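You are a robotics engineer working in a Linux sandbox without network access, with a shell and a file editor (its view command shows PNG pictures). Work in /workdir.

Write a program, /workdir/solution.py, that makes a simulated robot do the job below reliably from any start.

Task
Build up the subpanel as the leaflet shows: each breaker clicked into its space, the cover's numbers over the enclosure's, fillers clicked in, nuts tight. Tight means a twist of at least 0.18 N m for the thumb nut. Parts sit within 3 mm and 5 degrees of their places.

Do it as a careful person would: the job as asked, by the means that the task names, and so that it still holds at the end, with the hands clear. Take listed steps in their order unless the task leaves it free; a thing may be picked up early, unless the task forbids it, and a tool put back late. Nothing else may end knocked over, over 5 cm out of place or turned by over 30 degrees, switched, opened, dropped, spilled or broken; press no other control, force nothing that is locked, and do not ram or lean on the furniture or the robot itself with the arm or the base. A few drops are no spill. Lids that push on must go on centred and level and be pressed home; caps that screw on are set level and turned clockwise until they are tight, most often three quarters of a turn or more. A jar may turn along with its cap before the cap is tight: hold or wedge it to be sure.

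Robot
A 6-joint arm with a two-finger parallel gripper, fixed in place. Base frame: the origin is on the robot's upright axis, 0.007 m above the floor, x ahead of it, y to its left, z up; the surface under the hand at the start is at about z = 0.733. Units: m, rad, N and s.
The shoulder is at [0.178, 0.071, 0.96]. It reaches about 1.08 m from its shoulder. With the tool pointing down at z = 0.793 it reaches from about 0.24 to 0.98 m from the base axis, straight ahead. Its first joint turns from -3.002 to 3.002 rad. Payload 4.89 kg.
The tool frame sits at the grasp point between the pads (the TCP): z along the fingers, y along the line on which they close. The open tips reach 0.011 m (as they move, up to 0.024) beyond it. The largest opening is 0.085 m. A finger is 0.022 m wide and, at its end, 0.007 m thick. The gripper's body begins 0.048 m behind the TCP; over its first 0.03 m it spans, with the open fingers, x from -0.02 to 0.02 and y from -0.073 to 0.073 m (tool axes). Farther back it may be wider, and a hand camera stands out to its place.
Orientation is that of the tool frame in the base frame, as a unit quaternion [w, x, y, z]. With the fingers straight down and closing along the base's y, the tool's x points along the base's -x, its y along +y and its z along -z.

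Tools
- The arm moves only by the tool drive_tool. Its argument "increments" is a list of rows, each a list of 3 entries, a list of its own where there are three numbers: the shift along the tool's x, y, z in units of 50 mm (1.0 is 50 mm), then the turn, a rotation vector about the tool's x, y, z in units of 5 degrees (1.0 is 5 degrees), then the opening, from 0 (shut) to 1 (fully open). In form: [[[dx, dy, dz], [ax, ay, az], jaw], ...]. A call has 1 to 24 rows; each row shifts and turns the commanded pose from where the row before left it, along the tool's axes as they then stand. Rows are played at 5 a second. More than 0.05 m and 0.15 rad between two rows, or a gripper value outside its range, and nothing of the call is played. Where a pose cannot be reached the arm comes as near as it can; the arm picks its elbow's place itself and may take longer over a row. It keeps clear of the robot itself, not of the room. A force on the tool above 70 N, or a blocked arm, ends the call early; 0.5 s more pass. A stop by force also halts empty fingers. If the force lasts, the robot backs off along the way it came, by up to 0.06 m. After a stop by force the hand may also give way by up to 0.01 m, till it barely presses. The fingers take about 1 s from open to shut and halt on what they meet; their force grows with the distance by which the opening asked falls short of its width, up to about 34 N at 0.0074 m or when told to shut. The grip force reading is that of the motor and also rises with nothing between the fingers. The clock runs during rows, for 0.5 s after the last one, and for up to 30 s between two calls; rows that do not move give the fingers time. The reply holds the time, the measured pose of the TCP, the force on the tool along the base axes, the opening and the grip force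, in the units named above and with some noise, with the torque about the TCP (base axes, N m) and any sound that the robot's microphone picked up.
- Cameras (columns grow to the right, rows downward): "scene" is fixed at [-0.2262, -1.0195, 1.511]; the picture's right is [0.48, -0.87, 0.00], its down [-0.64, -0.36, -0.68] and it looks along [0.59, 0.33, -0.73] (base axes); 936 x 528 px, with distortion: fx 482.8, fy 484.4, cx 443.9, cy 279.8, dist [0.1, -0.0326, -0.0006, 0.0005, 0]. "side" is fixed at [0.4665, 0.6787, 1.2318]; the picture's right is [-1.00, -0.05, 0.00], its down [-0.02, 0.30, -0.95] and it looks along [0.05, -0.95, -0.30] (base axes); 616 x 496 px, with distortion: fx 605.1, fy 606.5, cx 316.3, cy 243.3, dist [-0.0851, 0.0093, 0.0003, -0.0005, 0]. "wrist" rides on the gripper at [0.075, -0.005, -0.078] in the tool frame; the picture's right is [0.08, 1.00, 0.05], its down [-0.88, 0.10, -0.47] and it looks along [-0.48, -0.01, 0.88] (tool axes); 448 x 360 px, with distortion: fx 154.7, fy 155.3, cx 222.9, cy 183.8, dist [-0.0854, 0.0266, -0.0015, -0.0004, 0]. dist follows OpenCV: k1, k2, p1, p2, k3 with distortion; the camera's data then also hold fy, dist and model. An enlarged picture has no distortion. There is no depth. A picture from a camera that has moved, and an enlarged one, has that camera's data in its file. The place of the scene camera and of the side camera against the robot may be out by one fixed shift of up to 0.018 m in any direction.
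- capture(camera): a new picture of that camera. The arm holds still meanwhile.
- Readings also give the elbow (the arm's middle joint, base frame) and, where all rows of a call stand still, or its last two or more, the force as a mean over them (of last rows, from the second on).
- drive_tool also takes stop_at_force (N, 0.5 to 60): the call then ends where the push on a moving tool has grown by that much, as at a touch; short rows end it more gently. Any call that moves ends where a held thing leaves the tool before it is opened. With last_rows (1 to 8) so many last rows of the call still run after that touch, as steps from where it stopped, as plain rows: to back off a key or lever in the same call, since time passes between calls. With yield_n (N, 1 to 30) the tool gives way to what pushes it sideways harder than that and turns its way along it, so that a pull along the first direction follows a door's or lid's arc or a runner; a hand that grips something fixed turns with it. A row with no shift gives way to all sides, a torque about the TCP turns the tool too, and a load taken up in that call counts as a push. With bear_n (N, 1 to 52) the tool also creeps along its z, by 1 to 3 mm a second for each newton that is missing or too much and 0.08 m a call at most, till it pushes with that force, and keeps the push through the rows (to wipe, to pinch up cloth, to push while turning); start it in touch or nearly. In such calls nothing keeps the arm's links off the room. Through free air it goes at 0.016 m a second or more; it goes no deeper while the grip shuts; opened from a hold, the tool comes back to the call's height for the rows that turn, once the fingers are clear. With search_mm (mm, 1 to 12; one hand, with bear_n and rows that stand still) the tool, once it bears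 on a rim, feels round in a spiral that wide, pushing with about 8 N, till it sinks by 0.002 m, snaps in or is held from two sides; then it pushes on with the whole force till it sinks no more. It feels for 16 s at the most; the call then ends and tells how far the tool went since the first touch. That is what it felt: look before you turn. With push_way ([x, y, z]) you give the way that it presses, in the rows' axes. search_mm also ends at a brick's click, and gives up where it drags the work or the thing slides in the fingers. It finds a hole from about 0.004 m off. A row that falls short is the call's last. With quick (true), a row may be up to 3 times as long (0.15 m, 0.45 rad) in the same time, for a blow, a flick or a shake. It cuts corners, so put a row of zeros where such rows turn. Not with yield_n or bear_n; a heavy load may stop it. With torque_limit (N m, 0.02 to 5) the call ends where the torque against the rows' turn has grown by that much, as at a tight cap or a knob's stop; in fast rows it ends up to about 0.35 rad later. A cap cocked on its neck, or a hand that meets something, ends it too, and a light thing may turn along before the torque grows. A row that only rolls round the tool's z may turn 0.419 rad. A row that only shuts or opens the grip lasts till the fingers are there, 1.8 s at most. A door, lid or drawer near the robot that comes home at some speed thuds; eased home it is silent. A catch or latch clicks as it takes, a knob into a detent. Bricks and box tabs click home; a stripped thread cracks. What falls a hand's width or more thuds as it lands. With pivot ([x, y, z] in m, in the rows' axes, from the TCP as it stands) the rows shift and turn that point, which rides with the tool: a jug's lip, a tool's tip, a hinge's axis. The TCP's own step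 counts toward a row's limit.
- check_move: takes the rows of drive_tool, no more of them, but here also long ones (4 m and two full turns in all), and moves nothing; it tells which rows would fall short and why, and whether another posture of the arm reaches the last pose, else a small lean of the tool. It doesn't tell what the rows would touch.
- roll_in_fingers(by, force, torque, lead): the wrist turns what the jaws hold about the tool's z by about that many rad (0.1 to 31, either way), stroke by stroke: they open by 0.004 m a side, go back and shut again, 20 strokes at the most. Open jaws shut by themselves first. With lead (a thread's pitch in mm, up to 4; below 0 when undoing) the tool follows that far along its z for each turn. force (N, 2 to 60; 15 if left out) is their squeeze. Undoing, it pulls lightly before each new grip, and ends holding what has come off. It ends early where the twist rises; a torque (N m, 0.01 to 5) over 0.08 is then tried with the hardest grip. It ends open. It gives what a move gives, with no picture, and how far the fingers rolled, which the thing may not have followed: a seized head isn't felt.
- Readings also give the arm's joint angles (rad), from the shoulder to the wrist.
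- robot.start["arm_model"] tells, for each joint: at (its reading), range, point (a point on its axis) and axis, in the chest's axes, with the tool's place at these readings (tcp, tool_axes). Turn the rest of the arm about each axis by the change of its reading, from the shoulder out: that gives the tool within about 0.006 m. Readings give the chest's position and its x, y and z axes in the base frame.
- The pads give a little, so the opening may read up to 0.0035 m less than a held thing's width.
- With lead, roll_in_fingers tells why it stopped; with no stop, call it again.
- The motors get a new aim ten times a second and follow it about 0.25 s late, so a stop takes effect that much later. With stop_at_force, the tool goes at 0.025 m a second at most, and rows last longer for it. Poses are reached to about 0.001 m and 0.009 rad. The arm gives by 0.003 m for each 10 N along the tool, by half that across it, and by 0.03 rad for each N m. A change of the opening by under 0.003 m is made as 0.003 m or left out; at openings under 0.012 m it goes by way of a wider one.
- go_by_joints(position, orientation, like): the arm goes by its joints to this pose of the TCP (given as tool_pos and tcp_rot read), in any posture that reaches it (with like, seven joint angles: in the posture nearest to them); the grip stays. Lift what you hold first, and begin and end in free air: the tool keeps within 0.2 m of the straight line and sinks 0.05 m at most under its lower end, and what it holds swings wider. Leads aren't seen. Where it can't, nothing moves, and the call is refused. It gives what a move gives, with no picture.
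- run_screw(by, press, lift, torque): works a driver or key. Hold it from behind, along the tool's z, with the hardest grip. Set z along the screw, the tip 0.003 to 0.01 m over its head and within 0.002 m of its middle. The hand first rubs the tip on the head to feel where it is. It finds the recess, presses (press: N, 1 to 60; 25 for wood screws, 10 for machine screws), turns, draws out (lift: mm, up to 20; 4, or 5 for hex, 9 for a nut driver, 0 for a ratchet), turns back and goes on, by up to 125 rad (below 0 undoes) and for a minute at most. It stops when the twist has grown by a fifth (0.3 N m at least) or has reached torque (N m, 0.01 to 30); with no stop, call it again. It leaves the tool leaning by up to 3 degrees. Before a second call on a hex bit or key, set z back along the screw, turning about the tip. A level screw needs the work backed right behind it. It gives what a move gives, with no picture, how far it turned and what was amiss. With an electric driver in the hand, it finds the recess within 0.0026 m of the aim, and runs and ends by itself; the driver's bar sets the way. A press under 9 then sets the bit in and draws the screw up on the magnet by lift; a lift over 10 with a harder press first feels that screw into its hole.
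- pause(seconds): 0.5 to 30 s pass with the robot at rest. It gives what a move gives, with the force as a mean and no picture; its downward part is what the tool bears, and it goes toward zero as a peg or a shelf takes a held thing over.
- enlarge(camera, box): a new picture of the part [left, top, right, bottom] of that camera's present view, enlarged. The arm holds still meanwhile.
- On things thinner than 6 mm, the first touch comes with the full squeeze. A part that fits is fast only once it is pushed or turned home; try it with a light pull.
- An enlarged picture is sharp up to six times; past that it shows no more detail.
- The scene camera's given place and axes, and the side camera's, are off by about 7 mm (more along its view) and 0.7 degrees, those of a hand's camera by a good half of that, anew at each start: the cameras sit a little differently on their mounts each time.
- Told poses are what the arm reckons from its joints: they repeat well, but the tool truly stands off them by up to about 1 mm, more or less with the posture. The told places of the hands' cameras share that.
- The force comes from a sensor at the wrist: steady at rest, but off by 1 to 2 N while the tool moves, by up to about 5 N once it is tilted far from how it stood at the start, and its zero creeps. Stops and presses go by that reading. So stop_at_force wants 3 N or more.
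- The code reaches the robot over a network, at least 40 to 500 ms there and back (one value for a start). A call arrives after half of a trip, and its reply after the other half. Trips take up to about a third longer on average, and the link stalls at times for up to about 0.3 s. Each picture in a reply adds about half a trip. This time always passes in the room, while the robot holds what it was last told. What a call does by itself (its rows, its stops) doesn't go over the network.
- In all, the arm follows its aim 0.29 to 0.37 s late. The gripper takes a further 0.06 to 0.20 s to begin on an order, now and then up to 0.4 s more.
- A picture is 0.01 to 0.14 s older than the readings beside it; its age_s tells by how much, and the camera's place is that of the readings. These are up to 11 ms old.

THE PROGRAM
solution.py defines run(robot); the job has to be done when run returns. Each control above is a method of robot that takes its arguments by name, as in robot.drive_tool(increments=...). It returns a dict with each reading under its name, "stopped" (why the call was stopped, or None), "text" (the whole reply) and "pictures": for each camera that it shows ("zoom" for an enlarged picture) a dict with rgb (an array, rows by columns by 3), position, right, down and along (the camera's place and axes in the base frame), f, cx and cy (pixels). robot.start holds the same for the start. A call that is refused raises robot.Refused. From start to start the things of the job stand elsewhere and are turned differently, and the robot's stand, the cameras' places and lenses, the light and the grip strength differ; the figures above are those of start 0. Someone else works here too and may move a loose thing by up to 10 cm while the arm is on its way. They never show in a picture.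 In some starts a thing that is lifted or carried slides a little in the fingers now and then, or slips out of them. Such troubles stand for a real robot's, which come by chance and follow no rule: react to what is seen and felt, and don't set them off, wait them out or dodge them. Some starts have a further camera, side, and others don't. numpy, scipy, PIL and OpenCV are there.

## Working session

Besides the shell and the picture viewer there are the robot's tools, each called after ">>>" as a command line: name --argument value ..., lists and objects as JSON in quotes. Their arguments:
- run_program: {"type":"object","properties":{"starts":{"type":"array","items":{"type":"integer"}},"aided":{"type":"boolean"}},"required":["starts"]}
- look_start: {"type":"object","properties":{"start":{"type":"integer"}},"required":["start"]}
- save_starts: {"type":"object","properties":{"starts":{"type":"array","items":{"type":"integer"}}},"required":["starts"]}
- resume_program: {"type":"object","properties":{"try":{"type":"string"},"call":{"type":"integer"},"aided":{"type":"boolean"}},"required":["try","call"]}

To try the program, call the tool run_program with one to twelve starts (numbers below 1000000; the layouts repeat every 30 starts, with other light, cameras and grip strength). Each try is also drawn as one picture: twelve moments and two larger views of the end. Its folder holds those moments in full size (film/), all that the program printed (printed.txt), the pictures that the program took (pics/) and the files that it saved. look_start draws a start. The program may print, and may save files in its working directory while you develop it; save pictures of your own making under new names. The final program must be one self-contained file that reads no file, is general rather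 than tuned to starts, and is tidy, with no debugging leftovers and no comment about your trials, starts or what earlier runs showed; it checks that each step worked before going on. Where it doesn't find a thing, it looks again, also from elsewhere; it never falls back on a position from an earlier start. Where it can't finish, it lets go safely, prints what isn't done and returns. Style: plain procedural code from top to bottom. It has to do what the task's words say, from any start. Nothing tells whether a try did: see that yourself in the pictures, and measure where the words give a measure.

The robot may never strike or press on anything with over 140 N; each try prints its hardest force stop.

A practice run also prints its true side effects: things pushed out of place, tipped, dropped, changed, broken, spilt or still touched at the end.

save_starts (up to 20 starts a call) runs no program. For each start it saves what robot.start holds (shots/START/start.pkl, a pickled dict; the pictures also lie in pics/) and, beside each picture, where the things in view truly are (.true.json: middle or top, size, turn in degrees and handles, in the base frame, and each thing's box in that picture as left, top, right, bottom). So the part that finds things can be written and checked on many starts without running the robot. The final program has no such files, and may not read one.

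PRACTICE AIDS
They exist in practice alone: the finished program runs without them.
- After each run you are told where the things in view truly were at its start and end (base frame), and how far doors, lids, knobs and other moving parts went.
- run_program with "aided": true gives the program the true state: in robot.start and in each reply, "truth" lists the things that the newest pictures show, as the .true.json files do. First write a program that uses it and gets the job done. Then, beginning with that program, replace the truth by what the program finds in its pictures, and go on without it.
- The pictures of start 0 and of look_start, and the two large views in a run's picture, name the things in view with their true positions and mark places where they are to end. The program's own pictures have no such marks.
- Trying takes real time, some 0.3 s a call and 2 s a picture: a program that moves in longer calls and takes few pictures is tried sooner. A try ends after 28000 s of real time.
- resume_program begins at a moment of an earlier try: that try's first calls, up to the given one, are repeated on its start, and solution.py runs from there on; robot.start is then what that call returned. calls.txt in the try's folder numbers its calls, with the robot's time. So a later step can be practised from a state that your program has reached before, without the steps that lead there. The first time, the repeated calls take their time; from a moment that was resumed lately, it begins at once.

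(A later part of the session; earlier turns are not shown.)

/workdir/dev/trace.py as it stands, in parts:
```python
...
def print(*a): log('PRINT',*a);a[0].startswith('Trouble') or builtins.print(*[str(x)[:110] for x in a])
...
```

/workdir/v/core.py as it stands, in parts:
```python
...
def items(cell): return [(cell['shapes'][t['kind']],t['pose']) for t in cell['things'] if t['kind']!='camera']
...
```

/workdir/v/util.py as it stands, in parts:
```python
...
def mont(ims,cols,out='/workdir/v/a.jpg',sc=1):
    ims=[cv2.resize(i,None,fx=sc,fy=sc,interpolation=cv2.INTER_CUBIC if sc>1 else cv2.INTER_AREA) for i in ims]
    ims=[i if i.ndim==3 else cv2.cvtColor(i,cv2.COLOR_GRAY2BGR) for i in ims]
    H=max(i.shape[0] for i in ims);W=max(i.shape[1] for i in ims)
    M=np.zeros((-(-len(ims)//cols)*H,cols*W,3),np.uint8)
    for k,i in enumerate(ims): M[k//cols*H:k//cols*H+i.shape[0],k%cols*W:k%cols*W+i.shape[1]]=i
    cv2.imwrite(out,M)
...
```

>>> run_program --starts '[104,106,107,109,114,116,118,121,123,124,130,140]'

```text
start 104: the program ran to its end; ended at 2135 s after 1013 calls; force stops 0; side effects: none; picture: runs/026_start104/film.png
truly, at the start (base frame, m): subpanel enclosure middle [0.822, -0.087, 0.788], turned -80.0 degrees; subpanel cover middle [0.891, -0.43, 0.76], turned 1.0 degrees; green breaker middle [0.861, 0.298, 0.773], turned -115.0 degrees; red breaker middle [0.958, -0.01, 0.76], turned -93.0 degrees; red breaker middle [0.95, 0.147, 0.76], turned 153.0 degrees; blue breaker middle [0.536, 0.322, 0.76], turned 35.0 degrees; yellow breaker middle [0.679, -0.014, 0.785], turned -170.0 degrees; yellow breaker middle [0.64, 0.348, 0.76], turned 154.0 degrees; blue breaker middle [0.597, -0.031, 0.76], turned 98.0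 degrees; red breaker middle [0.752, 0.152, 0.76], turned 103.0 degrees; blue breaker middle [0.858, 0.417, 0.76], turned -107.0 degrees; filler plate middle [0.684, -0.28, 0.758], turned -65.0 degrees; filler plate middle [0.623, 0.239, 0.758], turned 71.0 degrees; thumb nut middle [0.644, -0.137, 0.755], turned 116.0 degrees; thumb nut middle [0.679, -0.205, 0.755], turned -92.0 degrees; thumb nut middle [0.837, 0.201, 0.755], turned 71.0 degrees
truly, at the end (base frame, m): subpanel enclosure middle [0.822, -0.087, 0.788], turned -81.0 degrees; subpanel cover middle [0.821, -0.088, 0.824], turned -81.0 degrees; green breaker middle [0.801, 0.041, 0.793], turned -81.0 degrees; red breaker middle [0.807, 0.003, 0.793], turned -81.0 degrees; red breaker middle [0.832, -0.152, 0.793], turned -81.0 degrees; blue breaker middle [0.828, -0.126, 0.793], turned -80.0 degrees; yellow breaker middle [0.82, -0.075, 0.793], turned -81.0 degrees; yellow breaker middle [0.824, -0.1, 0.793], turned -81.0 degrees; blue breaker middle [0.815, -0.049, 0.793], turned -81.0 degrees; red breaker middle [0.811, -0.023, 0.793], turned -80.0 degrees; blue breaker middle [0.837, -0.177, 0.793], turned -81.0 degrees; filler plate middle [0.84, -0.204, 0.819], turned -81.0 degrees; filler plate middle [0.844, -0.229, 0.819], turned 99.0 degrees; thumb nut middle [0.733, 0.072, 0.82], turned 44.0 degrees; thumb nut middle [0.91, -0.246, 0.82], turned -3.0 degrees; thumb nut middle [0.855, 0.092, 0.82], turned 143.0 degrees
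Trouble with the green: the fingers missed it
Trouble with the yellow: the fingers met something on their way to it
The subpanel is built.

start 106: the program ran to its end; ended at 2251 s after 1001 calls; force stops 0; side effects: none; picture: runs/026_start106/film.png
truly, at the start (base frame, m): subpanel enclosure middle [0.748, -0.189, 0.782], turned -109.0 degrees; subpanel cover middle [0.748, -0.603, 0.755], turned -17.0 degrees; green breaker middle [0.665, 0.239, 0.768], turned -1.0 degrees; red breaker middle [0.699, 0.083, 0.755], turned 57.0 degrees; red breaker middle [0.595, 0.0, 0.755], turned -88.0 degrees; blue breaker middle [0.603, 0.099, 0.755], turned 150.0 degrees; yellow breaker middle [0.635, 0.337, 0.755], turned -86.0 degrees; yellow breaker middle [0.864, 0.077, 0.755], turned 92.0 degrees; blue breaker middle [0.851, 0.235, 0.755], turned -160.0 degrees; red breaker middle [0.908, -0.136, 0.755], turned 114.0 degrees; blue breaker middle [0.764, 0.349, 0.755], turned 32.0 degrees; filler plate middle [0.564, -0.212, 0.753], turned -9.0 degrees; filler plate middle [0.564, -0.31, 0.753], turned 69.0 degrees; thumb nut middle [0.63, -0.15, 0.749], turned 133.0 degrees; thumb nut middle [0.643, -0.091, 0.749], turned 64.0 degrees; thumb nut middle [0.96, -0.078, 0.749], turned 3.0 degrees
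truly, at the end (base frame, m): subpanel enclosure middle [0.748, -0.189, 0.782], turned -109.0 degrees; subpanel cover middle [0.748, -0.19, 0.817], turned -109.0 degrees; green breaker middle [0.79, -0.067, 0.787], turned -109.0 degrees; red breaker middle [0.727, -0.25, 0.787], turned -109.0 degrees; red breaker middle [0.777, -0.104, 0.787], turned -109.0 degrees; blue breaker middle [0.76, -0.152, 0.787], turned -109.0 degrees; yellow breaker middle [0.744, -0.201, 0.787], turned -109.0 degrees; yellow breaker middle [0.752, -0.177, 0.787], turned -109.0 degrees; blue breaker middle [0.735, -0.225, 0.787], turned -110.0 degrees; red breaker middle [0.769, -0.128, 0.787], turned -109.0 degrees; blue breaker middle [0.718, -0.274, 0.787], turned -109.0 degrees; filler plate middle [0.71, -0.299, 0.812], turned 71.0 degrees; filler plate middle [0.702, -0.324, 0.812], turned 71.0 degrees; thumb nut middle [0.745, -0.009, 0.814], turned -10.0 degrees; thumb nut middle [0.75, -0.368, 0.814], turned 78.0 degrees; thumb nut middle [0.635, -0.329, 0.814], turned 176.0 degrees
Trouble with the blue: the hand did not arrive (stopped in row 14: the held thing left the tool; the commanded pose is now the measured one)
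The subpanel is built.

start 107: the program ran to its end; ended at 2186 s after 951 calls; force stops 0; side effects: none; picture: runs/026_start107/film.png
truly, at the start (base frame, m): subpanel enclosure middle [0.822, -0.088, 0.779], turned -81.0 degrees; subpanel cover middle [0.979, -0.454, 0.753], turned -173.0 degrees; green breaker middle [0.95, 0.192, 0.766], turned -154.0 degrees; red breaker middle [0.731, 0.239, 0.754], turned 115.0 degrees; red breaker middle [0.843, 0.322, 0.754], turned 28.0 degrees; blue breaker middle [0.832, 0.434, 0.754], turned 78.0 degrees; yellow breaker middle [0.58, 0.044, 0.754], turned -105.0 degrees; yellow breaker middle [0.639, 0.352, 0.754], turned -33.0 degrees; blue breaker middle [0.824, 0.158, 0.754], turned 24.0 degrees; red breaker middle [0.64, 0.157, 0.754], turned 30.0 degrees; blue breaker middle [0.653, 0.061, 0.754], turned -21.0 degrees; filler plate middle [0.649, -0.273, 0.752], turned -57.0 degrees; filler plate middle [0.974, 0.06, 0.752], turned 168.0 degrees; thumb nut middle [0.596, 0.236, 0.749], turned -141.0 degrees; thumb nut middle [0.919, 0.019, 0.749], turned 63.0 degrees; thumb nut middle [0.73, -0.405, 0.749], turned -4.0 degrees
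truly, at the end (base frame, m): subpanel enclosure middle [0.82, -0.088, 0.779], turned -81.0 degrees; subpanel cover middle [0.821, -0.089, 0.812], turned -81.0 degrees; green breaker middle [0.801, 0.029, 0.784], turned -81.0 degrees; red breaker middle [0.807, -0.006, 0.784], turned -81.0 degrees; red breaker middle [0.83, -0.147, 0.784], turned -81.0 degrees; blue breaker middle [0.834, -0.17, 0.784], turned -80.0 degrees; yellow breaker middle [0.818, -0.076, 0.784], turned -80.0 degrees; yellow breaker middle [0.822, -0.1, 0.784], turned -80.0 degrees; blue breaker middle [0.826, -0.123, 0.784], turned -81.0 degrees; red breaker middle [0.811, -0.029, 0.784], turned -81.0 degrees; blue breaker middle [0.815, -0.053, 0.784], turned -81.0 degrees; filler plate middle [0.839, -0.195, 0.807], turned -81.0 degrees; filler plate middle [0.842, -0.218, 0.807], turned 99.0 degrees; thumb nut middle [0.851, 0.075, 0.809], turned 43.0 degrees; thumb nut middle [0.901, -0.234, 0.809], turned 51.0 degrees; thumb nut middle [0.79, -0.252, 0.809], turned -159.0 degrees
The subpanel is built.

start 109: the program ran to its end; ended at 2521 s after 1167 calls; force stops 0; side effects: none; picture: runs/026_start109/film.png
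truly, at the start (base frame, m): subpanel enclosure middle [0.862, -0.024, 0.773], turned -69.0 degrees; subpanel cover middle [0.873, -0.439, 0.748], turned 72.0 degrees; green breaker middle [0.973, 0.288, 0.76], turned 6.0 degrees; red breaker middle [0.792, 0.308, 0.748], turned 53.0 degrees; red breaker middle [0.573, 0.367, 0.748], turned 19.0 degrees; blue breaker middle [0.669, 0.276, 0.748], turned 42.0 degrees; yellow breaker middle [0.839, 0.426, 0.748], turned -83.0 degrees; yellow breaker middle [0.638, -0.128, 0.748], turned 147.0 degrees; blue breaker middle [0.967, 0.427, 0.748], turned 154.0 degrees; red breaker middle [0.667, 0.491, 0.748], turned -123.0 degrees; blue breaker middle [0.642, 0.175, 0.748], turned -136.0 degrees; filler plate middle [0.63, -0.026, 0.746], turned 104.0 degrees; filler plate middle [0.706, -0.257, 0.746], turned 85.0 degrees; thumb nut middle [0.603, 0.105, 0.743], turned 0.0 degrees; thumb nut middle [0.824, 0.195, 0.743], turned -58.0 degrees; thumb nut middle [0.611, -0.198, 0.743], turned -156.0 degrees
truly, at the end (base frame, m): subpanel enclosure middle [0.853, -0.029, 0.773], turned -78.0 degrees; subpanel cover middle [0.854, -0.029, 0.806], turned -78.0 degrees; green breaker middle [0.829, 0.088, 0.779], turned -78.0 degrees; red breaker middle [0.836, 0.053, 0.779], turned -78.0 degrees; red breaker middle [0.841, 0.029, 0.779], turned -78.0 degrees; blue breaker middle [0.86, -0.064, 0.779], turned -78.0 degrees; yellow breaker middle [0.856, -0.041, 0.779], turned -78.0 degrees; yellow breaker middle [0.851, -0.017, 0.779], turned -79.0 degrees; blue breaker middle [0.87, -0.111, 0.779], turned -78.0 degrees; red breaker middle [0.865, -0.088, 0.779], turned -78.0 degrees; blue breaker middle [0.846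, 0.006, 0.779], turned -78.0 degrees; filler plate middle [0.875, -0.135, 0.802], turned 102.0 degrees; filler plate middle [0.88, -0.158, 0.802], turned -79.0 degrees; thumb nut middle [0.83, -0.194, 0.803], turned 5.0 degrees; thumb nut middle [0.94, -0.171, 0.803], turned 106.0 degrees; thumb nut middle [0.876, 0.136, 0.803], turned 59.0 degrees
The subpanel is built.

start 114: the program ran to its end; ended at 2063 s after 827 calls; force stops 0; side effects: none; picture: runs/026_start114/film.png
truly, at the start (base frame, m): subpanel enclosure middle [0.748, -0.069, 0.782], turned -84.0 degrees; subpanel cover middle [0.984, -0.395, 0.755], turned -171.0 degrees; green breaker middle [0.793, 0.289, 0.779], turned -69.0 degrees; red breaker middle [0.648, 0.245, 0.755], turned -81.0 degrees; red breaker middle [0.784, 0.398, 0.755], turned 80.0 degrees; blue breaker middle [0.921, 0.385, 0.755], turned -7.0 degrees; yellow breaker middle [0.557, 0.124, 0.779], turned -64.0 degrees; yellow breaker middle [0.65, 0.368, 0.755], turned 40.0 degrees; blue breaker middle [0.542, 0.349, 0.755], turned -68.0 degrees; red breaker middle [0.818, 0.199, 0.755], turned -119.0 degrees; blue breaker middle [0.518, 0.202, 0.755], turned -54.0 degrees; filler plate middle [0.908, 0.093, 0.753], turned -168.0 degrees; filler plate middle [0.819, -0.282, 0.753], turned -73.0 degrees; thumb nut middle [0.748, 0.23, 0.75], turned 169.0 degrees; thumb nut middle [0.573, -0.163, 0.75], turned -42.0 degrees; thumb nut middle [0.516, 0.074, 0.75], turned -25.0 degrees
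truly, at the end (base frame, m): subpanel enclosure middle [0.746, -0.073, 0.782], turned -85.0 degrees; subpanel cover middle [0.747, -0.074, 0.816], turned -85.0 degrees; green breaker middle [0.734, 0.051, 0.787], turned -85.0 degrees; red breaker middle [0.74, -0.011, 0.787], turned -85.0 degrees; red breaker middle [0.752, -0.135, 0.787], turned -85.0 degrees; blue breaker middle [0.754, -0.159, 0.787], turned -85.0 degrees; yellow breaker middle [0.745, -0.06, 0.787], turned -85.0 degrees; yellow breaker middle [0.747, -0.085, 0.787], turned -85.0 degrees; blue breaker middle [0.749, -0.11, 0.787], turned -85.0 degrees; red breaker middle [0.738, 0.014, 0.787], turned -84.0 degrees; blue breaker middle [0.742, -0.036, 0.787], turned -85.0 degrees; filler plate middle [0.757, -0.185, 0.811], turned 96.0 degrees; filler plate middle [0.76, -0.21, 0.811], turned -85.0 degrees; thumb nut middle [0.789, 0.096, 0.813], turned -76.0 degrees; thumb nut middle [0.672, 0.085, 0.813], turned 104.0 degrees; thumb nut middle [0.703, -0.241, 0.813], turned 97.0 degrees
The subpanel is built.

start 116: the program ran to its end; ended at 2324 s after 1102 calls; force stops 0; side effects: none; picture: runs/026_start116/film.png
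truly, at the start (base frame, m): subpanel enclosure middle [0.742, -0.348, 0.782], turned -99.0 degrees; subpanel cover middle [0.649, -0.748, 0.755], turned 25.0 degrees; green breaker middle [0.976, -0.109, 0.768], turned -35.0 degrees; red breaker middle [0.612, -0.093, 0.755], turned -38.0 degrees; red breaker middle [0.912, -0.226, 0.755], turned 37.0 degrees; blue breaker middle [0.713, 0.029, 0.755], turned -61.0 degrees; yellow breaker middle [0.684, -0.113, 0.779], turned -35.0 degrees; yellow breaker middle [0.82, 0.165, 0.755], turned 76.0 degrees; blue breaker middle [0.828, -0.057, 0.755], turned -70.0 degrees; red breaker middle [0.603, -0.275, 0.755], turned -95.0 degrees; blue breaker middle [0.704, 0.203, 0.755], turned -99.0 degrees; filler plate middle [0.506, -0.418, 0.753], turned 30.0 degrees; filler plate middle [0.532, -0.244, 0.753], turned 59.0 degrees; thumb nut middle [0.975, -0.223, 0.75], turned 96.0 degrees; thumb nut middle [0.848, -0.375, 0.75], turned -60.0 degrees; thumb nut middle [0.587, -0.414, 0.75], turned 99.0 degrees
truly, at the end (base frame, m): subpanel enclosure middle [0.745, -0.351, 0.782], turned -100.0 degrees; subpanel cover middle [0.745, -0.352, 0.817], turned -100.0 degrees; green breaker middle [0.767, -0.226, 0.787], turned -100.0 degrees; red breaker middle [0.734, -0.414, 0.787], turned -100.0 degrees; red breaker middle [0.76, -0.264, 0.787], turned -100.0 degrees; blue breaker middle [0.738, -0.389, 0.787], turned -100.0 degrees; yellow breaker middle [0.747, -0.339, 0.787], turned -100.0 degrees; yellow breaker middle [0.743, -0.364, 0.787], turned -100.0 degrees; blue breaker middle [0.752, -0.314, 0.787], turned -100.0 degrees; red breaker middle [0.756, -0.289, 0.787], turned -100.0 degrees; blue breaker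 middle [0.73, -0.439, 0.787], turned -100.0 degrees; filler plate middle [0.721, -0.49, 0.812], turned -100.0 degrees; filler plate middle [0.725, -0.465, 0.812], turned 80.0 degrees; thumb nut middle [0.657, -0.506, 0.814], turned -2.0 degrees; thumb nut middle [0.715, -0.176, 0.814], turned 163.0 degrees; thumb nut middle [0.775, -0.527, 0.814], turned -43.0 degrees
Trouble with the green: the hand did not arrive (stopped in row 5: the held thing left the tool; the commanded pose is now the measured one)
The subpanel is built.

start 118: the program ran to its end; ended at 2168 s after 991 calls; force stops 0; side effects: none; picture: runs/026_start118/film.png
truly, at the start (base frame, m): subpanel enclosure middle [0.777, -0.029, 0.772], turned -84.0 degrees; subpanel cover middle [0.896, -0.352, 0.746], turned 25.0 degrees; green breaker middle [0.612, 0.185, 0.758], turned 57.0 degrees; red breaker middle [0.648, 0.321, 0.746], turned -115.0 degrees; red breaker middle [0.623, 0.034, 0.746], turned 71.0 degrees; blue breaker middle [0.466, 0.449, 0.746], turned 174.0 degrees; yellow breaker middle [0.911, 0.118, 0.746], turned 46.0 degrees; yellow breaker middle [0.781, 0.443, 0.746], turned -117.0 degrees; blue breaker middle [0.574, 0.422, 0.746], turned 26.0 degrees; red breaker middle [0.84, 0.336, 0.746], turned -62.0 degrees; blue breaker middle [0.833, 0.228, 0.746], turned 84.0 degrees; filler plate middle [0.647, 0.427, 0.744], turned -157.0 degrees; filler plate middle [0.532, 0.223, 0.744], turned -69.0 degrees; thumb nut middle [0.957, -0.091, 0.741], turned -147.0 degrees; thumb nut middle [0.642, -0.16, 0.741], turned 10.0 degrees; thumb nut middle [0.679, -0.172, 0.741], turned -27.0 degrees
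truly, at the end (base frame, m): subpanel enclosure middle [0.783, -0.036, 0.772], turned -87.0 degrees; subpanel cover middle [0.783, -0.035, 0.806], turned -87.0 degrees; green breaker middle [0.777, 0.087, 0.777], turned -87.0 degrees; red breaker middle [0.78, 0.026, 0.777], turned -87.0 degrees; red breaker middle [0.779, 0.05, 0.777], turned -87.0 degrees; blue breaker middle [0.788, -0.121, 0.777], turned -87.0 degrees; yellow breaker middle [0.783, -0.023, 0.777], turned -87.0 degrees; yellow breaker middle [0.784, -0.048, 0.777], turned -87.0 degrees; blue breaker middle [0.785, -0.072, 0.777], turned -87.0 degrees; red breaker middle [0.786, -0.097, 0.777], turned -87.0 degrees; blue breaker middle [0.782, 0.001, 0.777], turned -87.0 degrees; filler plate middle [0.789, -0.17, 0.801], turned 93.0 degrees; filler plate middle [0.788, -0.145, 0.801], turned 93.0 degrees; thumb nut middle [0.718, 0.123, 0.803], turned -156.0 degrees; thumb nut middle [0.733, -0.2, 0.803], turned 152.0 degrees; thumb nut middle [0.849, -0.194, 0.803], turned 110.0 degrees
Trouble with the yellow: the fingers met something on their way to it
The subpanel is built.

start 121: the program ran to its end; ended at 2575 s after 1120 calls; force stops 0; side effects: none; picture: runs/026_start121/film.png
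truly, at the start (base frame, m): subpanel enclosure middle [0.721, -0.267, 0.781], turned -13.0 degrees; subpanel cover middle [0.643, -0.631, 0.753], turned -133.0 degrees; green breaker middle [0.936, 0.079, 0.766], turned -77.0 degrees; red breaker middle [0.707, -0.092, 0.754], turned 110.0 degrees; red breaker middle [0.631, 0.228, 0.754], turned 160.0 degrees; blue breaker middle [0.917, 0.244, 0.754], turned 49.0 degrees; yellow breaker middle [0.564, 0.076, 0.754], turned 45.0 degrees; yellow breaker middle [0.887, -0.115, 0.754], turned -87.0 degrees; blue breaker middle [0.728, 0.129, 0.754], turned 1.0 degrees; red breaker middle [0.622, 0.007, 0.754], turned 171.0 degrees; blue breaker middle [0.817, 0.124, 0.754], turned -136.0 degrees; filler plate middle [0.498, -0.263, 0.751], turned 166.0 degrees; filler plate middle [0.643, -0.406, 0.751], turned 21.0 degrees; thumb nut middle [0.568, -0.068, 0.748], turned 128.0 degrees; thumb nut middle [0.553, 0.198, 0.748], turned 174.0 degrees; thumb nut middle [0.732, 0.025, 0.748], turned -96.0 degrees
truly, at the end (base frame, m): subpanel enclosure middle [0.719, -0.269, 0.781], turned -13.0 degrees; subpanel cover middle [0.719, -0.27, 0.816], turned -13.0 degrees; green breaker middle [0.592, -0.24, 0.786], turned -13.0 degrees; red breaker middle [0.63, -0.248, 0.786], turned -13.0 degrees; red breaker middle [0.782, -0.284, 0.786], turned -13.0 degrees; blue breaker middle [0.807, -0.289, 0.786], turned -12.0 degrees; yellow breaker middle [0.731, -0.272, 0.786], turned -13.0 degrees; yellow breaker middle [0.706, -0.266, 0.786], turned -13.0 degrees; blue breaker middle [0.681, -0.26, 0.786], turned -13.0 degrees; red breaker middle [0.655, -0.254, 0.786], turned -13.0 degrees; blue breaker middle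 [0.756, -0.278, 0.786], turned -13.0 degrees; filler plate middle [0.858, -0.302, 0.811], turned -13.0 degrees; filler plate middle [0.833, -0.296, 0.811], turned 167.0 degrees; thumb nut middle [0.539, -0.29, 0.813], turned 79.0 degrees; thumb nut middle [0.566, -0.171, 0.813], turned -56.0 degrees; thumb nut middle [0.898, -0.248, 0.813], turned 56.0 degrees
Trouble with the yellow: the fingers missed it
Trouble with the yellow: the hand did not arrive (stopped in row 11: the held thing left the tool; the commanded pose is now the measured one)
Trouble with the blue: it stuck, or slipped out of the fingers
The subpanel is built.

start 123: the program ran to its end; ended at 2300 s after 909 calls; force stops 0; side effects: none; picture: runs/026_start123/film.png
truly, at the start (base frame, m): subpanel enclosure middle [0.804, -0.018, 0.777], turned 98.0 degrees; subpanel cover middle [0.882, -0.415, 0.752], turned 56.0 degrees; green breaker middle [0.449, 0.455, 0.764], turned 2.0 degrees; red breaker middle [0.761, 0.414, 0.752], turned -170.0 degrees; red breaker middle [0.552, 0.273, 0.752], turned 29.0 degrees; blue breaker middle [0.558, 0.47, 0.752], turned 113.0 degrees; yellow breaker middle [0.595, 0.047, 0.752], turned 72.0 degrees; yellow breaker middle [0.687, 0.314, 0.752], turned 82.0 degrees; blue breaker middle [0.665, 0.53, 0.752], turned 123.0 degrees; red breaker middle [0.69, 0.208, 0.752], turned 134.0 degrees; blue breaker middle [0.566, 0.164, 0.752], turned -177.0 degrees; filler plate middle [0.532, -0.07, 0.75], turned -16.0 degrees; filler plate middle [0.641, -0.211, 0.75], turned -109.0 degrees; thumb nut middle [0.649, 0.402, 0.747], turned 104.0 degrees; thumb nut middle [0.829, 0.214, 0.747], turned 39.0 degrees; thumb nut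 middle [0.534, 0.382, 0.747], turned 128.0 degrees
truly, at the end (base frame, m): subpanel enclosure middle [0.804, -0.017, 0.777], turned 98.0 degrees; subpanel cover middle [0.804, -0.017, 0.81], turned 98.0 degrees; green breaker middle [0.821, -0.136, 0.783], turned 98.0 degrees; red breaker middle [0.812, -0.077, 0.783], turned 98.0 degrees; red breaker middle [0.795, 0.042, 0.783], turned 98.0 degrees; blue breaker middle [0.799, 0.018, 0.783], turned 98.0 degrees; yellow breaker middle [0.805, -0.029, 0.783], turned 98.0 degrees; yellow breaker middle [0.802, -0.005, 0.783], turned 98.0 degrees; blue breaker middle [0.792, 0.066, 0.783], turned 98.0 degrees; red breaker middle [0.816, -0.1, 0.783], turned 98.0 degrees; blue breaker middle [0.809, -0.053, 0.783], turned 98.0 degrees; filler plate middle [0.786, 0.114, 0.806], turned -82.0 degrees; filler plate middle [0.789, 0.09, 0.806], turned 98.0 degrees; thumb nut middle [0.838, 0.147, 0.807], turned -93.0 degrees; thumb nut middle [0.726, 0.131, 0.807], turned -155.0 degrees; thumb nut middle [0.77, -0.181, 0.807], turned -98.0 degrees
The subpanel is built.

start 124: the program ran to its end; ended at 2449 s after 1009 calls; force stops 0; side effects: none; picture: runs/026_start124/film.png
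truly, at the start (base frame, m): subpanel enclosure middle [0.59, 0.162, 0.776], turned -57.0 degrees; subpanel cover middle [0.764, -0.193, 0.748], turned 35.0 degrees; green breaker middle [0.549, 0.454, 0.761], turned -108.0 degrees; red breaker middle [0.64, 0.373, 0.748], turned 68.0 degrees; red breaker middle [0.417, 0.477, 0.748], turned 143.0 degrees; blue breaker middle [0.341, 0.242, 0.748], turned -2.0 degrees; yellow breaker middle [0.664, 0.575, 0.748], turned 133.0 degrees; yellow breaker middle [0.459, 0.372, 0.748], turned -6.0 degrees; blue breaker middle [0.263, 0.403, 0.748], turned 121.0 degrees; red breaker middle [0.22, 0.511, 0.748], turned 68.0 degrees; blue breaker middle [0.5, 0.557, 0.748], turned -11.0 degrees; filler plate middle [0.45, 0.045, 0.745], turned 68.0 degrees; filler plate middle [0.713, 0.214, 0.745], turned 38.0 degrees; thumb nut middle [0.674, -0.034, 0.742], turned 142.0 degrees; thumb nut middle [0.767, 0.231, 0.742], turned -175.0 degrees; thumb nut middle [0.491, -0.019, 0.742], turned 110.0 degrees
truly, at the end (base frame, m): subpanel enclosure middle [0.594, 0.164, 0.776], turned -57.0 degrees; subpanel cover middle [0.594, 0.164, 0.813], turned -57.0 degrees; green breaker middle [0.521, 0.276, 0.782], turned -57.0 degrees; red breaker middle [0.543, 0.243, 0.782], turned -57.0 degrees; red breaker middle [0.557, 0.22, 0.782], turned -57.0 degrees; blue breaker middle [0.572, 0.198, 0.782], turned -57.0 degrees; yellow breaker middle [0.601, 0.153, 0.782], turned -56.0 degrees; yellow breaker middle [0.586, 0.175, 0.782], turned -57.0 degrees; blue breaker middle [0.645, 0.086, 0.782], turned -57.0 degrees; red breaker middle [0.63, 0.108, 0.782], turned -57.0 degrees; blue breaker middle [0.615, 0.131, 0.782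], turned -57.0 degrees; filler plate middle [0.66, 0.063, 0.808], turned 124.0 degrees; filler plate middle [0.675, 0.041, 0.808], turned -57.0 degrees; thumb nut middle [0.742, 0.051, 0.81], turned -56.0 degrees; thumb nut middle [0.636, -0.018, 0.81], turned -129.0 degrees; thumb nut middle [0.445, 0.277, 0.81], turned -146.0 degrees
Trouble with the red: the fingers met something on their way to it
The subpanel is built.

start 130: the program ran to its end; ended at 2495 s after 1108 calls; force stops 0; side effects: none; picture: runs/026_start130/film.png
truly, at the start (base frame, m): subpanel enclosure middle [0.912, -0.074, 0.775], turned 76.0 degrees; subpanel cover middle [0.881, -0.481, 0.749], turned -144.0 degrees; green breaker middle [0.837, 0.486, 0.762], turned -58.0 degrees; red breaker middle [0.6, 0.344, 0.75], turned -62.0 degrees; red breaker middle [0.668, 0.442, 0.75], turned -132.0 degrees; blue breaker middle [0.949, 0.15, 0.75], turned -42.0 degrees; yellow breaker middle [0.69, 0.149, 0.75], turned 142.0 degrees; yellow breaker middle [0.961, 0.265, 0.75], turned -66.0 degrees; blue breaker middle [0.706, 0.247, 0.75], turned -83.0 degrees; red breaker middle [0.845, 0.216, 0.75], turned -64.0 degrees; blue breaker middle [0.736, -0.041, 0.75], turned -52.0 degrees; filler plate middle [0.805, -0.295, 0.747], turned 30.0 degrees; filler plate middle [0.72, -0.301, 0.747], turned 65.0 degrees; thumb nut middle [0.603, 0.155, 0.744], turned 108.0 degrees; thumb nut middle [0.82, 0.144, 0.744], turned -80.0 degrees; thumb nut middle [0.614, -0.051, 0.744], turned -158.0 degrees
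truly, at the end (base frame, m): subpanel enclosure middle [0.887, -0.093, 0.775], turned 86.0 degrees; subpanel cover middle [0.886, -0.092, 0.809], turned 86.0 degrees; green breaker middle [0.879, -0.216, 0.781], turned 86.0 degrees; red breaker middle [0.883, -0.155, 0.781], turned 87.0 degrees; red breaker middle [0.89, -0.032, 0.781], turned 87.0 degrees; blue breaker middle [0.889, -0.056, 0.781], turned 86.0 degrees; yellow breaker middle [0.886, -0.106, 0.781], turned 87.0 degrees; yellow breaker middle [0.887, -0.081, 0.781], turned 87.0 degrees; blue breaker middle [0.892, -0.007, 0.781], turned 86.0 degrees; red breaker middle [0.881, -0.18, 0.781], turned 87.0 degrees; blue breaker middle [0.884, -0.13, 0.781], turned 87.0 degrees; filler plate middle [0.893, 0.018, 0.805], turned 86.0 degrees; filler plate middle [0.895, 0.043, 0.805], turned 86.0 degrees; thumb nut middle [0.819, -0.252, 0.807], turned -89.0 degrees; thumb nut middle [0.935, -0.259, 0.807], turned 118.0 degrees; thumb nut middle [0.838, 0.072, 0.807], turned 81.0 degrees
Trouble with the blue: the fingers missed it
Trouble with the nut: no way to grip it was found
The subpanel is built.

start 140: the program ran to its end; ended at 2059 s after 990 calls; force stops 0; side effects: none; picture: runs/026_start140/film.png
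truly, at the start (base frame, m): subpanel enclosure middle [0.841, -0.286, 0.772], turned -79.0 degrees; subpanel cover middle [0.88, -0.631, 0.745], turned -7.0 degrees; green breaker middle [0.96, 0.007, 0.758], turned 137.0 degrees; red breaker middle [0.79, -0.061, 0.769], turned -62.0 degrees; red breaker middle [0.675, 0.13, 0.745], turned 109.0 degrees; blue breaker middle [0.657, -0.123, 0.745], turned 31.0 degrees; yellow breaker middle [0.96, -0.1, 0.745], turned -179.0 degrees; yellow breaker middle [0.798, 0.022, 0.745], turned -149.0 degrees; blue breaker middle [0.809, 0.225, 0.745], turned 2.0 degrees; red breaker middle [0.648, 0.018, 0.745], turned -77.0 degrees; blue breaker middle [0.96, 0.2, 0.745], turned 48.0 degrees; filler plate middle [0.71, 0.261, 0.743], turned 106.0 degrees; filler plate middle [0.675, -0.45, 0.743], turned -171.0 degrees; thumb nut middle [0.647, -0.215, 0.74], turned 115.0 degrees; thumb nut middle [0.791, 0.153, 0.74], turned 137.0 degrees; thumb nut middle [0.689, -0.253, 0.74], turned -79.0 degrees
truly, at the end (base frame, m): subpanel enclosure middle [0.765, -0.261, 0.772], turned -80.0 degrees; subpanel cover middle [0.765, -0.261, 0.806], turned -80.0 degrees; green breaker middle [0.743, -0.137, 0.777], turned -80.0 degrees; red breaker middle [0.75, -0.174, 0.777], turned -80.0 degrees; red breaker middle [0.776, -0.323, 0.777], turned -80.0 degrees; blue breaker middle [0.758, -0.224, 0.777], turned -80.0 degrees; yellow breaker middle [0.763, -0.248, 0.777], turned -80.0 degrees; yellow breaker middle [0.767, -0.273, 0.777], turned -80.0 degrees; blue breaker middle [0.78, -0.348, 0.777], turned -80.0 degrees; red breaker middle [0.754, -0.199, 0.777], turned -79.0 degrees; blue breaker middle [0.771, -0.298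, 0.777], turned -80.0 degrees; filler plate middle [0.79, -0.397, 0.802], turned 99.0 degrees; filler plate middle [0.785, -0.373, 0.802], turned -80.0 degrees; thumb nut middle [0.852, -0.413, 0.803], turned 161.0 degrees; thumb nut middle [0.795, -0.088, 0.803], turned 156.0 degrees; thumb nut middle [0.678, -0.108, 0.803], turned -15.0 degrees
Trouble with the green: the fingers met something on their way to it
Trouble with the blue: it stuck, or slipped out of the fingers
The subpanel is built.
```

```bash
cd /workdir; ls runs/026_start104 runs/026_start104/film; ls runs/026_start104/pics | tail -4; tail -3 runs/026_start104/calls.txt | cut -c1-300
cat > v/chk.py <<'E'
import numpy as np
# enclosure, cover, G, R,R,B,Y,Y,B,R,B, F,F, N,N,N  (x y z, mm)
D={104:(-81,"822 -87 788 821 -88 824 801 41 793 807 3 793 832 -152 793 828 -126 793 820 -75 793 824 -100 793 815 -49 793 811 -23 793 837 -177 793 840 -204 819 844 -229 819 733 72 820 910 -246 820 855 92 820"),
106:(-109,"748 -189 782 748 -190 817 790 -67 787 727 -250 787 777 -104 787 760 -152 787 744 -201 787 752 -177 787 735 -225 787 769 -128 787 718 -274 787 710 -299 812 702 -324 812 745 -9 814 750 -368 814 635 -329 814"),
107:(-81,"820 -88 779 821 -89 812 801 29 784 807 -6 784 830 -147 784 834 -170 784 818 -76 784 822 -100 784 826 -123 784 811 -29 784 815 -53 784 839 -195 807 842 -218 807 851 75 809 901 -234 809 790 -252 809"),
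109:(-78,"853 -29 773 854 -29 806 829 88 779 836 53 779 841 29 779 860 -64 779 856 -41 779 851 -17 779 870 -111 779 865 -88 779 846 6 779 875 -135 802 880 -158 802 830 -194 803 940 -171 803 876 136 803"),
114:(-85,"746 -73 782 747 -74 816 734 51 787 740 -11 787 752 -135 787 754 -159 787 745 -60 787 747 -85 787 749 -110 787 738 14 787 742 -36 787 757 -185 811 760 -210 811 789 96 813 672 85 813 703 -241 813"),
116:(-100,"745 -351 782 745 -352 817 767 -226 787 734 -414 787 760 -264 787 738 -389 787 747 -339 787 743 -364 787 752 -314 787 756 -289 787 730 -439 787 721 -490 812 725 -465 812 657 -506 814 715 -176 814 775 -527 814"),
118:(-87,"783 -36 772 783 -35 806 777 87 777 780 26 777 779 50 777 788 -121 777 783 -23 777 784 -48 777 785 -72 777 786 -97 777 782 1 777 789 -170 801 788 -145 801 718 123 803 733 -200 803 849 -194 803"),
121:(-13,"719 -269 781 719 -270 816 592 -240 786 630 -248 786 782 -284 786 807 -289 786 731 -272 786 706 -266 786 681 -260 786 655 -254 786 756 -278 786 858 -302 811 833 -296 811 539 -290 813 566 -171 813 898 -248 813"),
123:(98,"804 -17 777 804 -17 810 821 -136 783 812 -77 783 795 42 783 799 18 783 805 -29 783 802 -5 783 792 66 783 816 -100 783 809 -53 783 786 114 806 789 90 806 838 147 807 726 131 807 770 -181 807"),
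124:(-57,"594 164 776 594 164 813 521 276 782 543 243 782 557 220 782 572 198 782 601 153 782 586 175 782 645 86 782 630 108 782 615 131 782 660 63 808 675 41 808 742 51 810 636 -18 810 445 277 810"),
130:(86,"887 -93 775 886 -92 809 879 -216 781 883 -155 781 890 -32 781 889 -56 781 886 -106 781 887 -81 781 892 -7 781 881 -180 781 884 -130 781 893 18 805 895 43 805 819 -252 807 935 -259 807 838 72 807"),
140:(-80,"765 -261 772 765 -261 806 743 -137 777 750 -174 777 776 -323 777 758 -224 777 763 -248 777 767 -273 777 780 -348 777 754 -199 777 771 -298 777 790 -397 802 785 -373 802 852 -413 803 795 -88 803 678 -108 803")}
sx=lambda i:(i-5.5)*25.4
seats=dict(C=[(0,0)],G=[(sx(.5),0)],R=[(sx(i),0) for i in(2,3,8)],B=[(sx(i),0) for i in(4,7,9)],Y=[(sx(i),0) for i in(5,6)],F=[(sx(i),0) for i in(10,11)],N=[(a*167,b*60) for a in(-1,1) for b in(-1,1)])
for s,(h,t) in D.items():
    P=np.array(t.split(),float).reshape(-1,3);Q=P[1:]-P[0];best=[]
    for a in np.radians(h+np.linspace(-.5,.5,11)):
        q=Q[:,:2]@np.array([[np.cos(a),-np.sin(a)],[np.sin(a),np.cos(a)]])
        for u in np.arange(.92,1.08,.002):
            best.append((max(np.linalg.norm(np.array(seats[k])*u-p,axis=1).min() for k,p in zip("CGRRBYYBRBFFNNN",q)),u))
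    e,u=min(best);print(s,'worst offset %.1f mm, size %.3f'%(e,u),'heights/size',np.unique((Q[:,2]/u).round(0)))
E
python3 v/chk.py
```

```text
runs/026_start104:
calls.txt
film
film.png
pics
printed.txt
solution.py

runs/026_start104/film:
00_0s.png
01_42s.png
02_149s.png
03_246s.png
04_348s.png
05_536s.png
06_743s.png
07_1138s.png
08_1330s.png
09_1558s.png
10_1915s.png
11_2135s.png
979_zoom.json
979_zoom.png
980_zoom.json
980_zoom.png
1011 2132.2 s drive_tool
1012 2135.1 s drive_tool
1013 2135.1 s enlarge
104 worst offset 1.4 mm, size 1.026 heights/size [ 5. 30. 31. 35.]
106 worst offset 1.1 mm, size 1.014 heights/size [ 5. 30. 32. 35.]
107 worst offset 1.7 mm, size 0.942 heights/size [ 5. 30. 32. 35.]
109 worst offset 1.0 mm, size 0.940 heights/size [ 6. 31. 32. 35.]
114 worst offset 1.4 mm, size 0.978 heights/size [ 5. 30. 32. 35.]
116 worst offset 1.0 mm, size 1.004 heights/size [ 5. 30. 32. 35.]
118 worst offset 1.1 mm, size 0.964 heights/size [ 5. 30. 32. 35.]
121 worst offset 1.0 mm, size 1.020 heights/size [ 5. 29. 31. 34.]
123 worst offset 0.7 mm, size 0.946 heights/size [ 6. 31. 32. 35.]
124 worst offset 1.0 mm, size 1.052 heights/size [ 6. 30. 32. 35.]
130 worst offset 1.4 mm, size 0.968 heights/size [ 6. 31. 33. 35.]
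140 worst offset 0.8 mm, size 0.990 heights/size [ 5. 30. 31. 34.]
```

```bash
cd /workdir/v; python3 - <<'E'
import glob,cv2,re
from util import mont
ims=[]
for r in sorted(glob.glob('/workdir/runs/026_*')):
    f=max(glob.glob(r+'/pics/*zoom*.png') or glob.glob(r+'/pics/*.png'),key=lambda p:int(re.findall(r'/(\d+)_[^/]*$',p)[0]))
    im=cv2.imread(f); im=cv2.resize(im,(480,386)); cv2.putText(im,r[-8:],(3,16),0,.6,(0,255,255),2); ims.append(im)
mont(ims,4)
E
```

```text
(no output)
```

View /workdir/v/a.jpg

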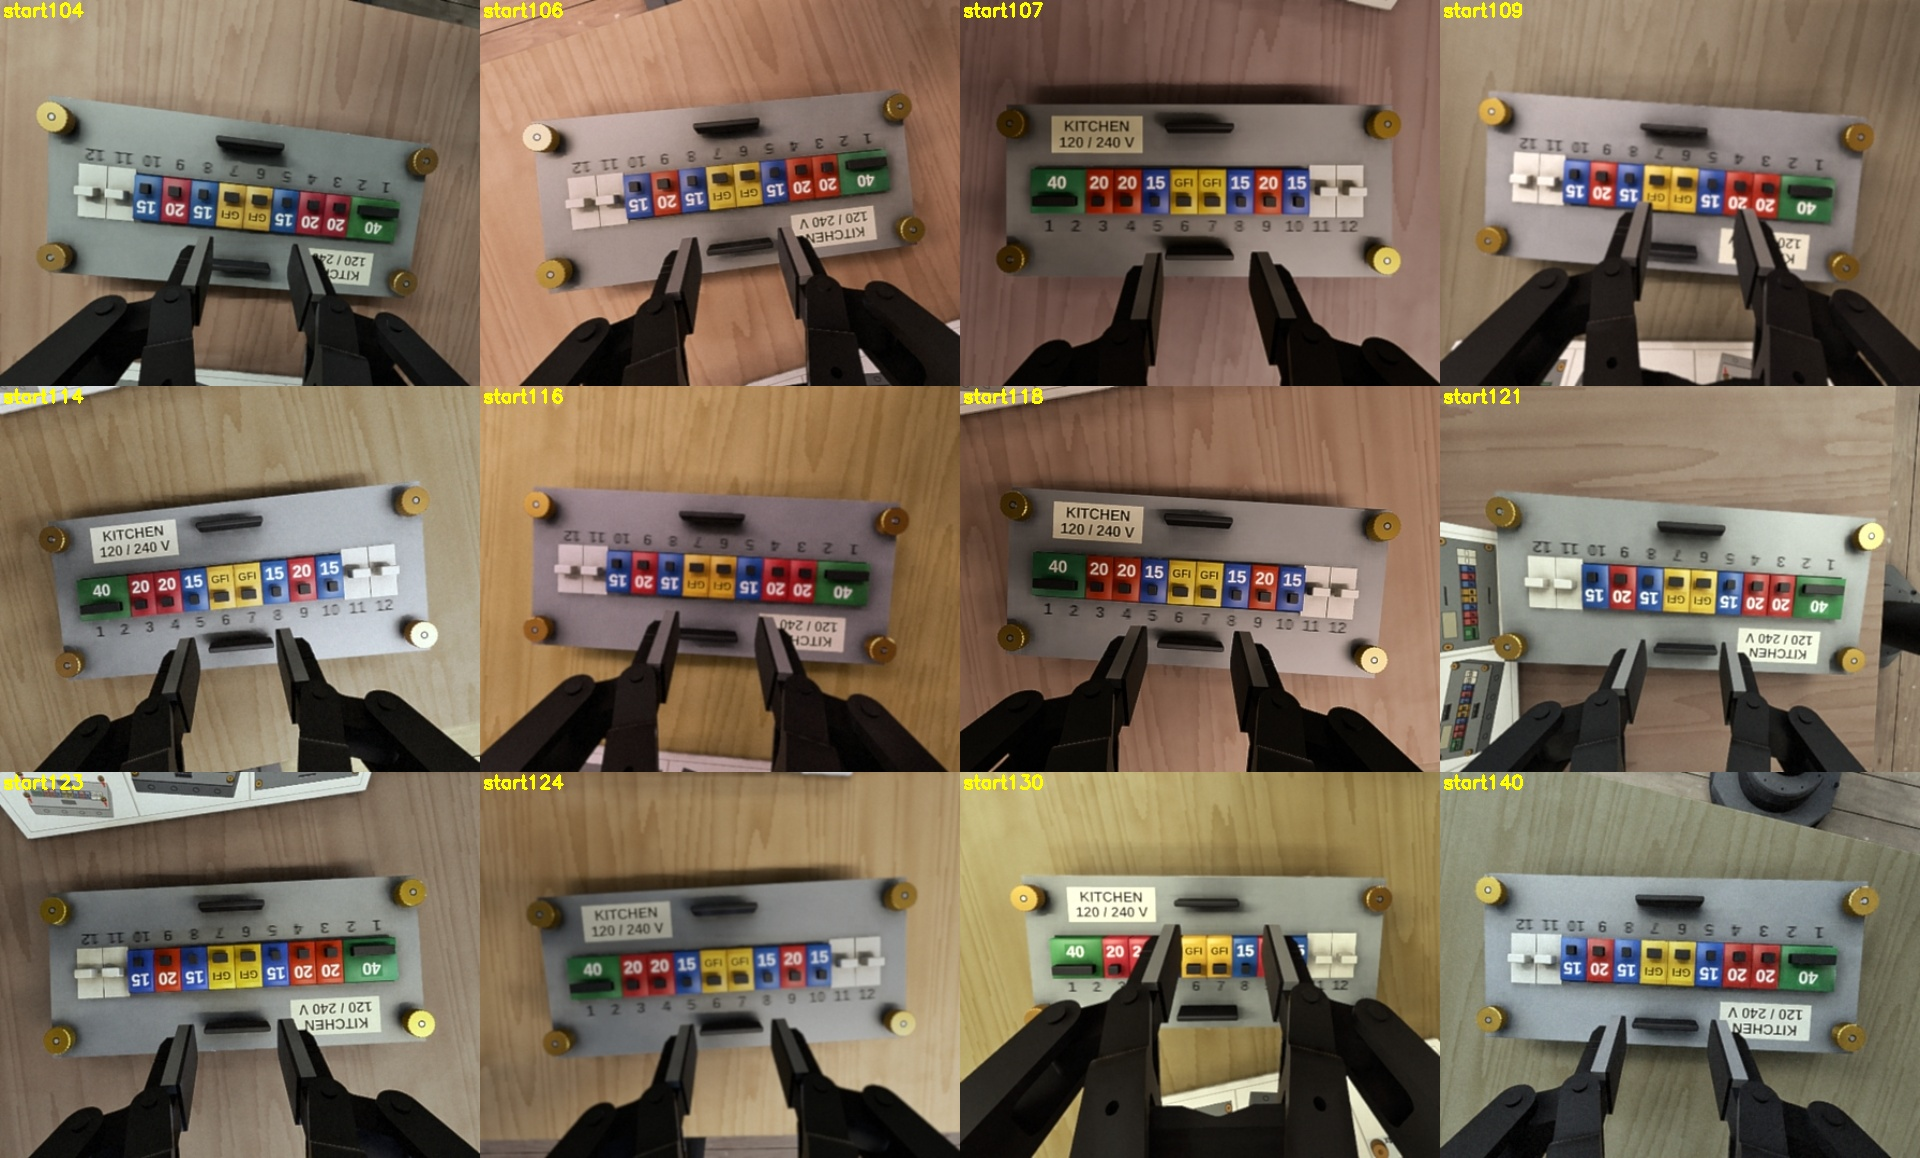

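```bash
cd /workdir; cmp solution.py runs/026_start130/solution.py && echo "solution.py is the file that was run"; python3 -c "
import cv2
im=cv2.imread('runs/026_start130/film.png');print(im.shape);h=im.shape[0];cv2.imwrite('v/a.jpg',im[int(h*.55):])"
```

```text
solution.py is the file that was run
(1000, 1280, 3)
```

View /workdir/v/a.jpg

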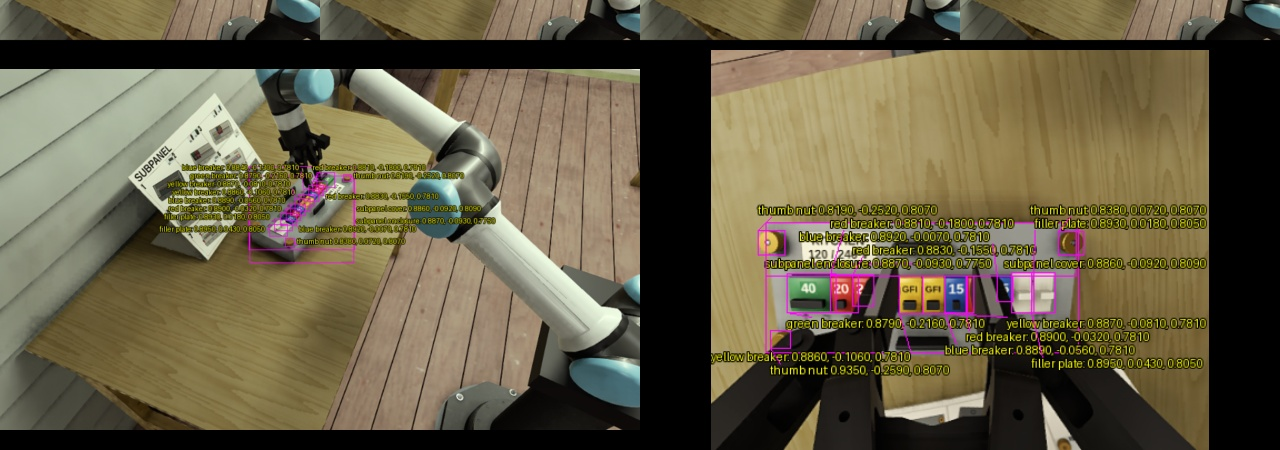

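```bash
cd /workdir; python3 -c "
import cv2,glob
im=cv2.imread(sorted(glob.glob('runs/026_start130/film/*.png'))[-1]);h,w=im.shape[:2];print(h,w)
cv2.imwrite('v/a.jpg',cv2.resize(im[int(h*.2):int(h*.6),int(w*.33):int(w*.6)],None,fx=4,fy=4,interpolation=cv2.INTER_CUBIC))"
```

```text
400 640
```

View /workdir/v/a.jpg

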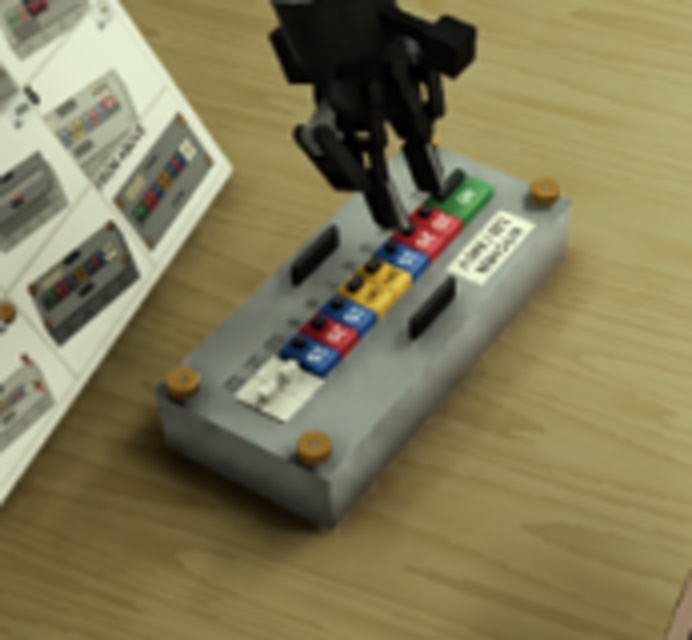

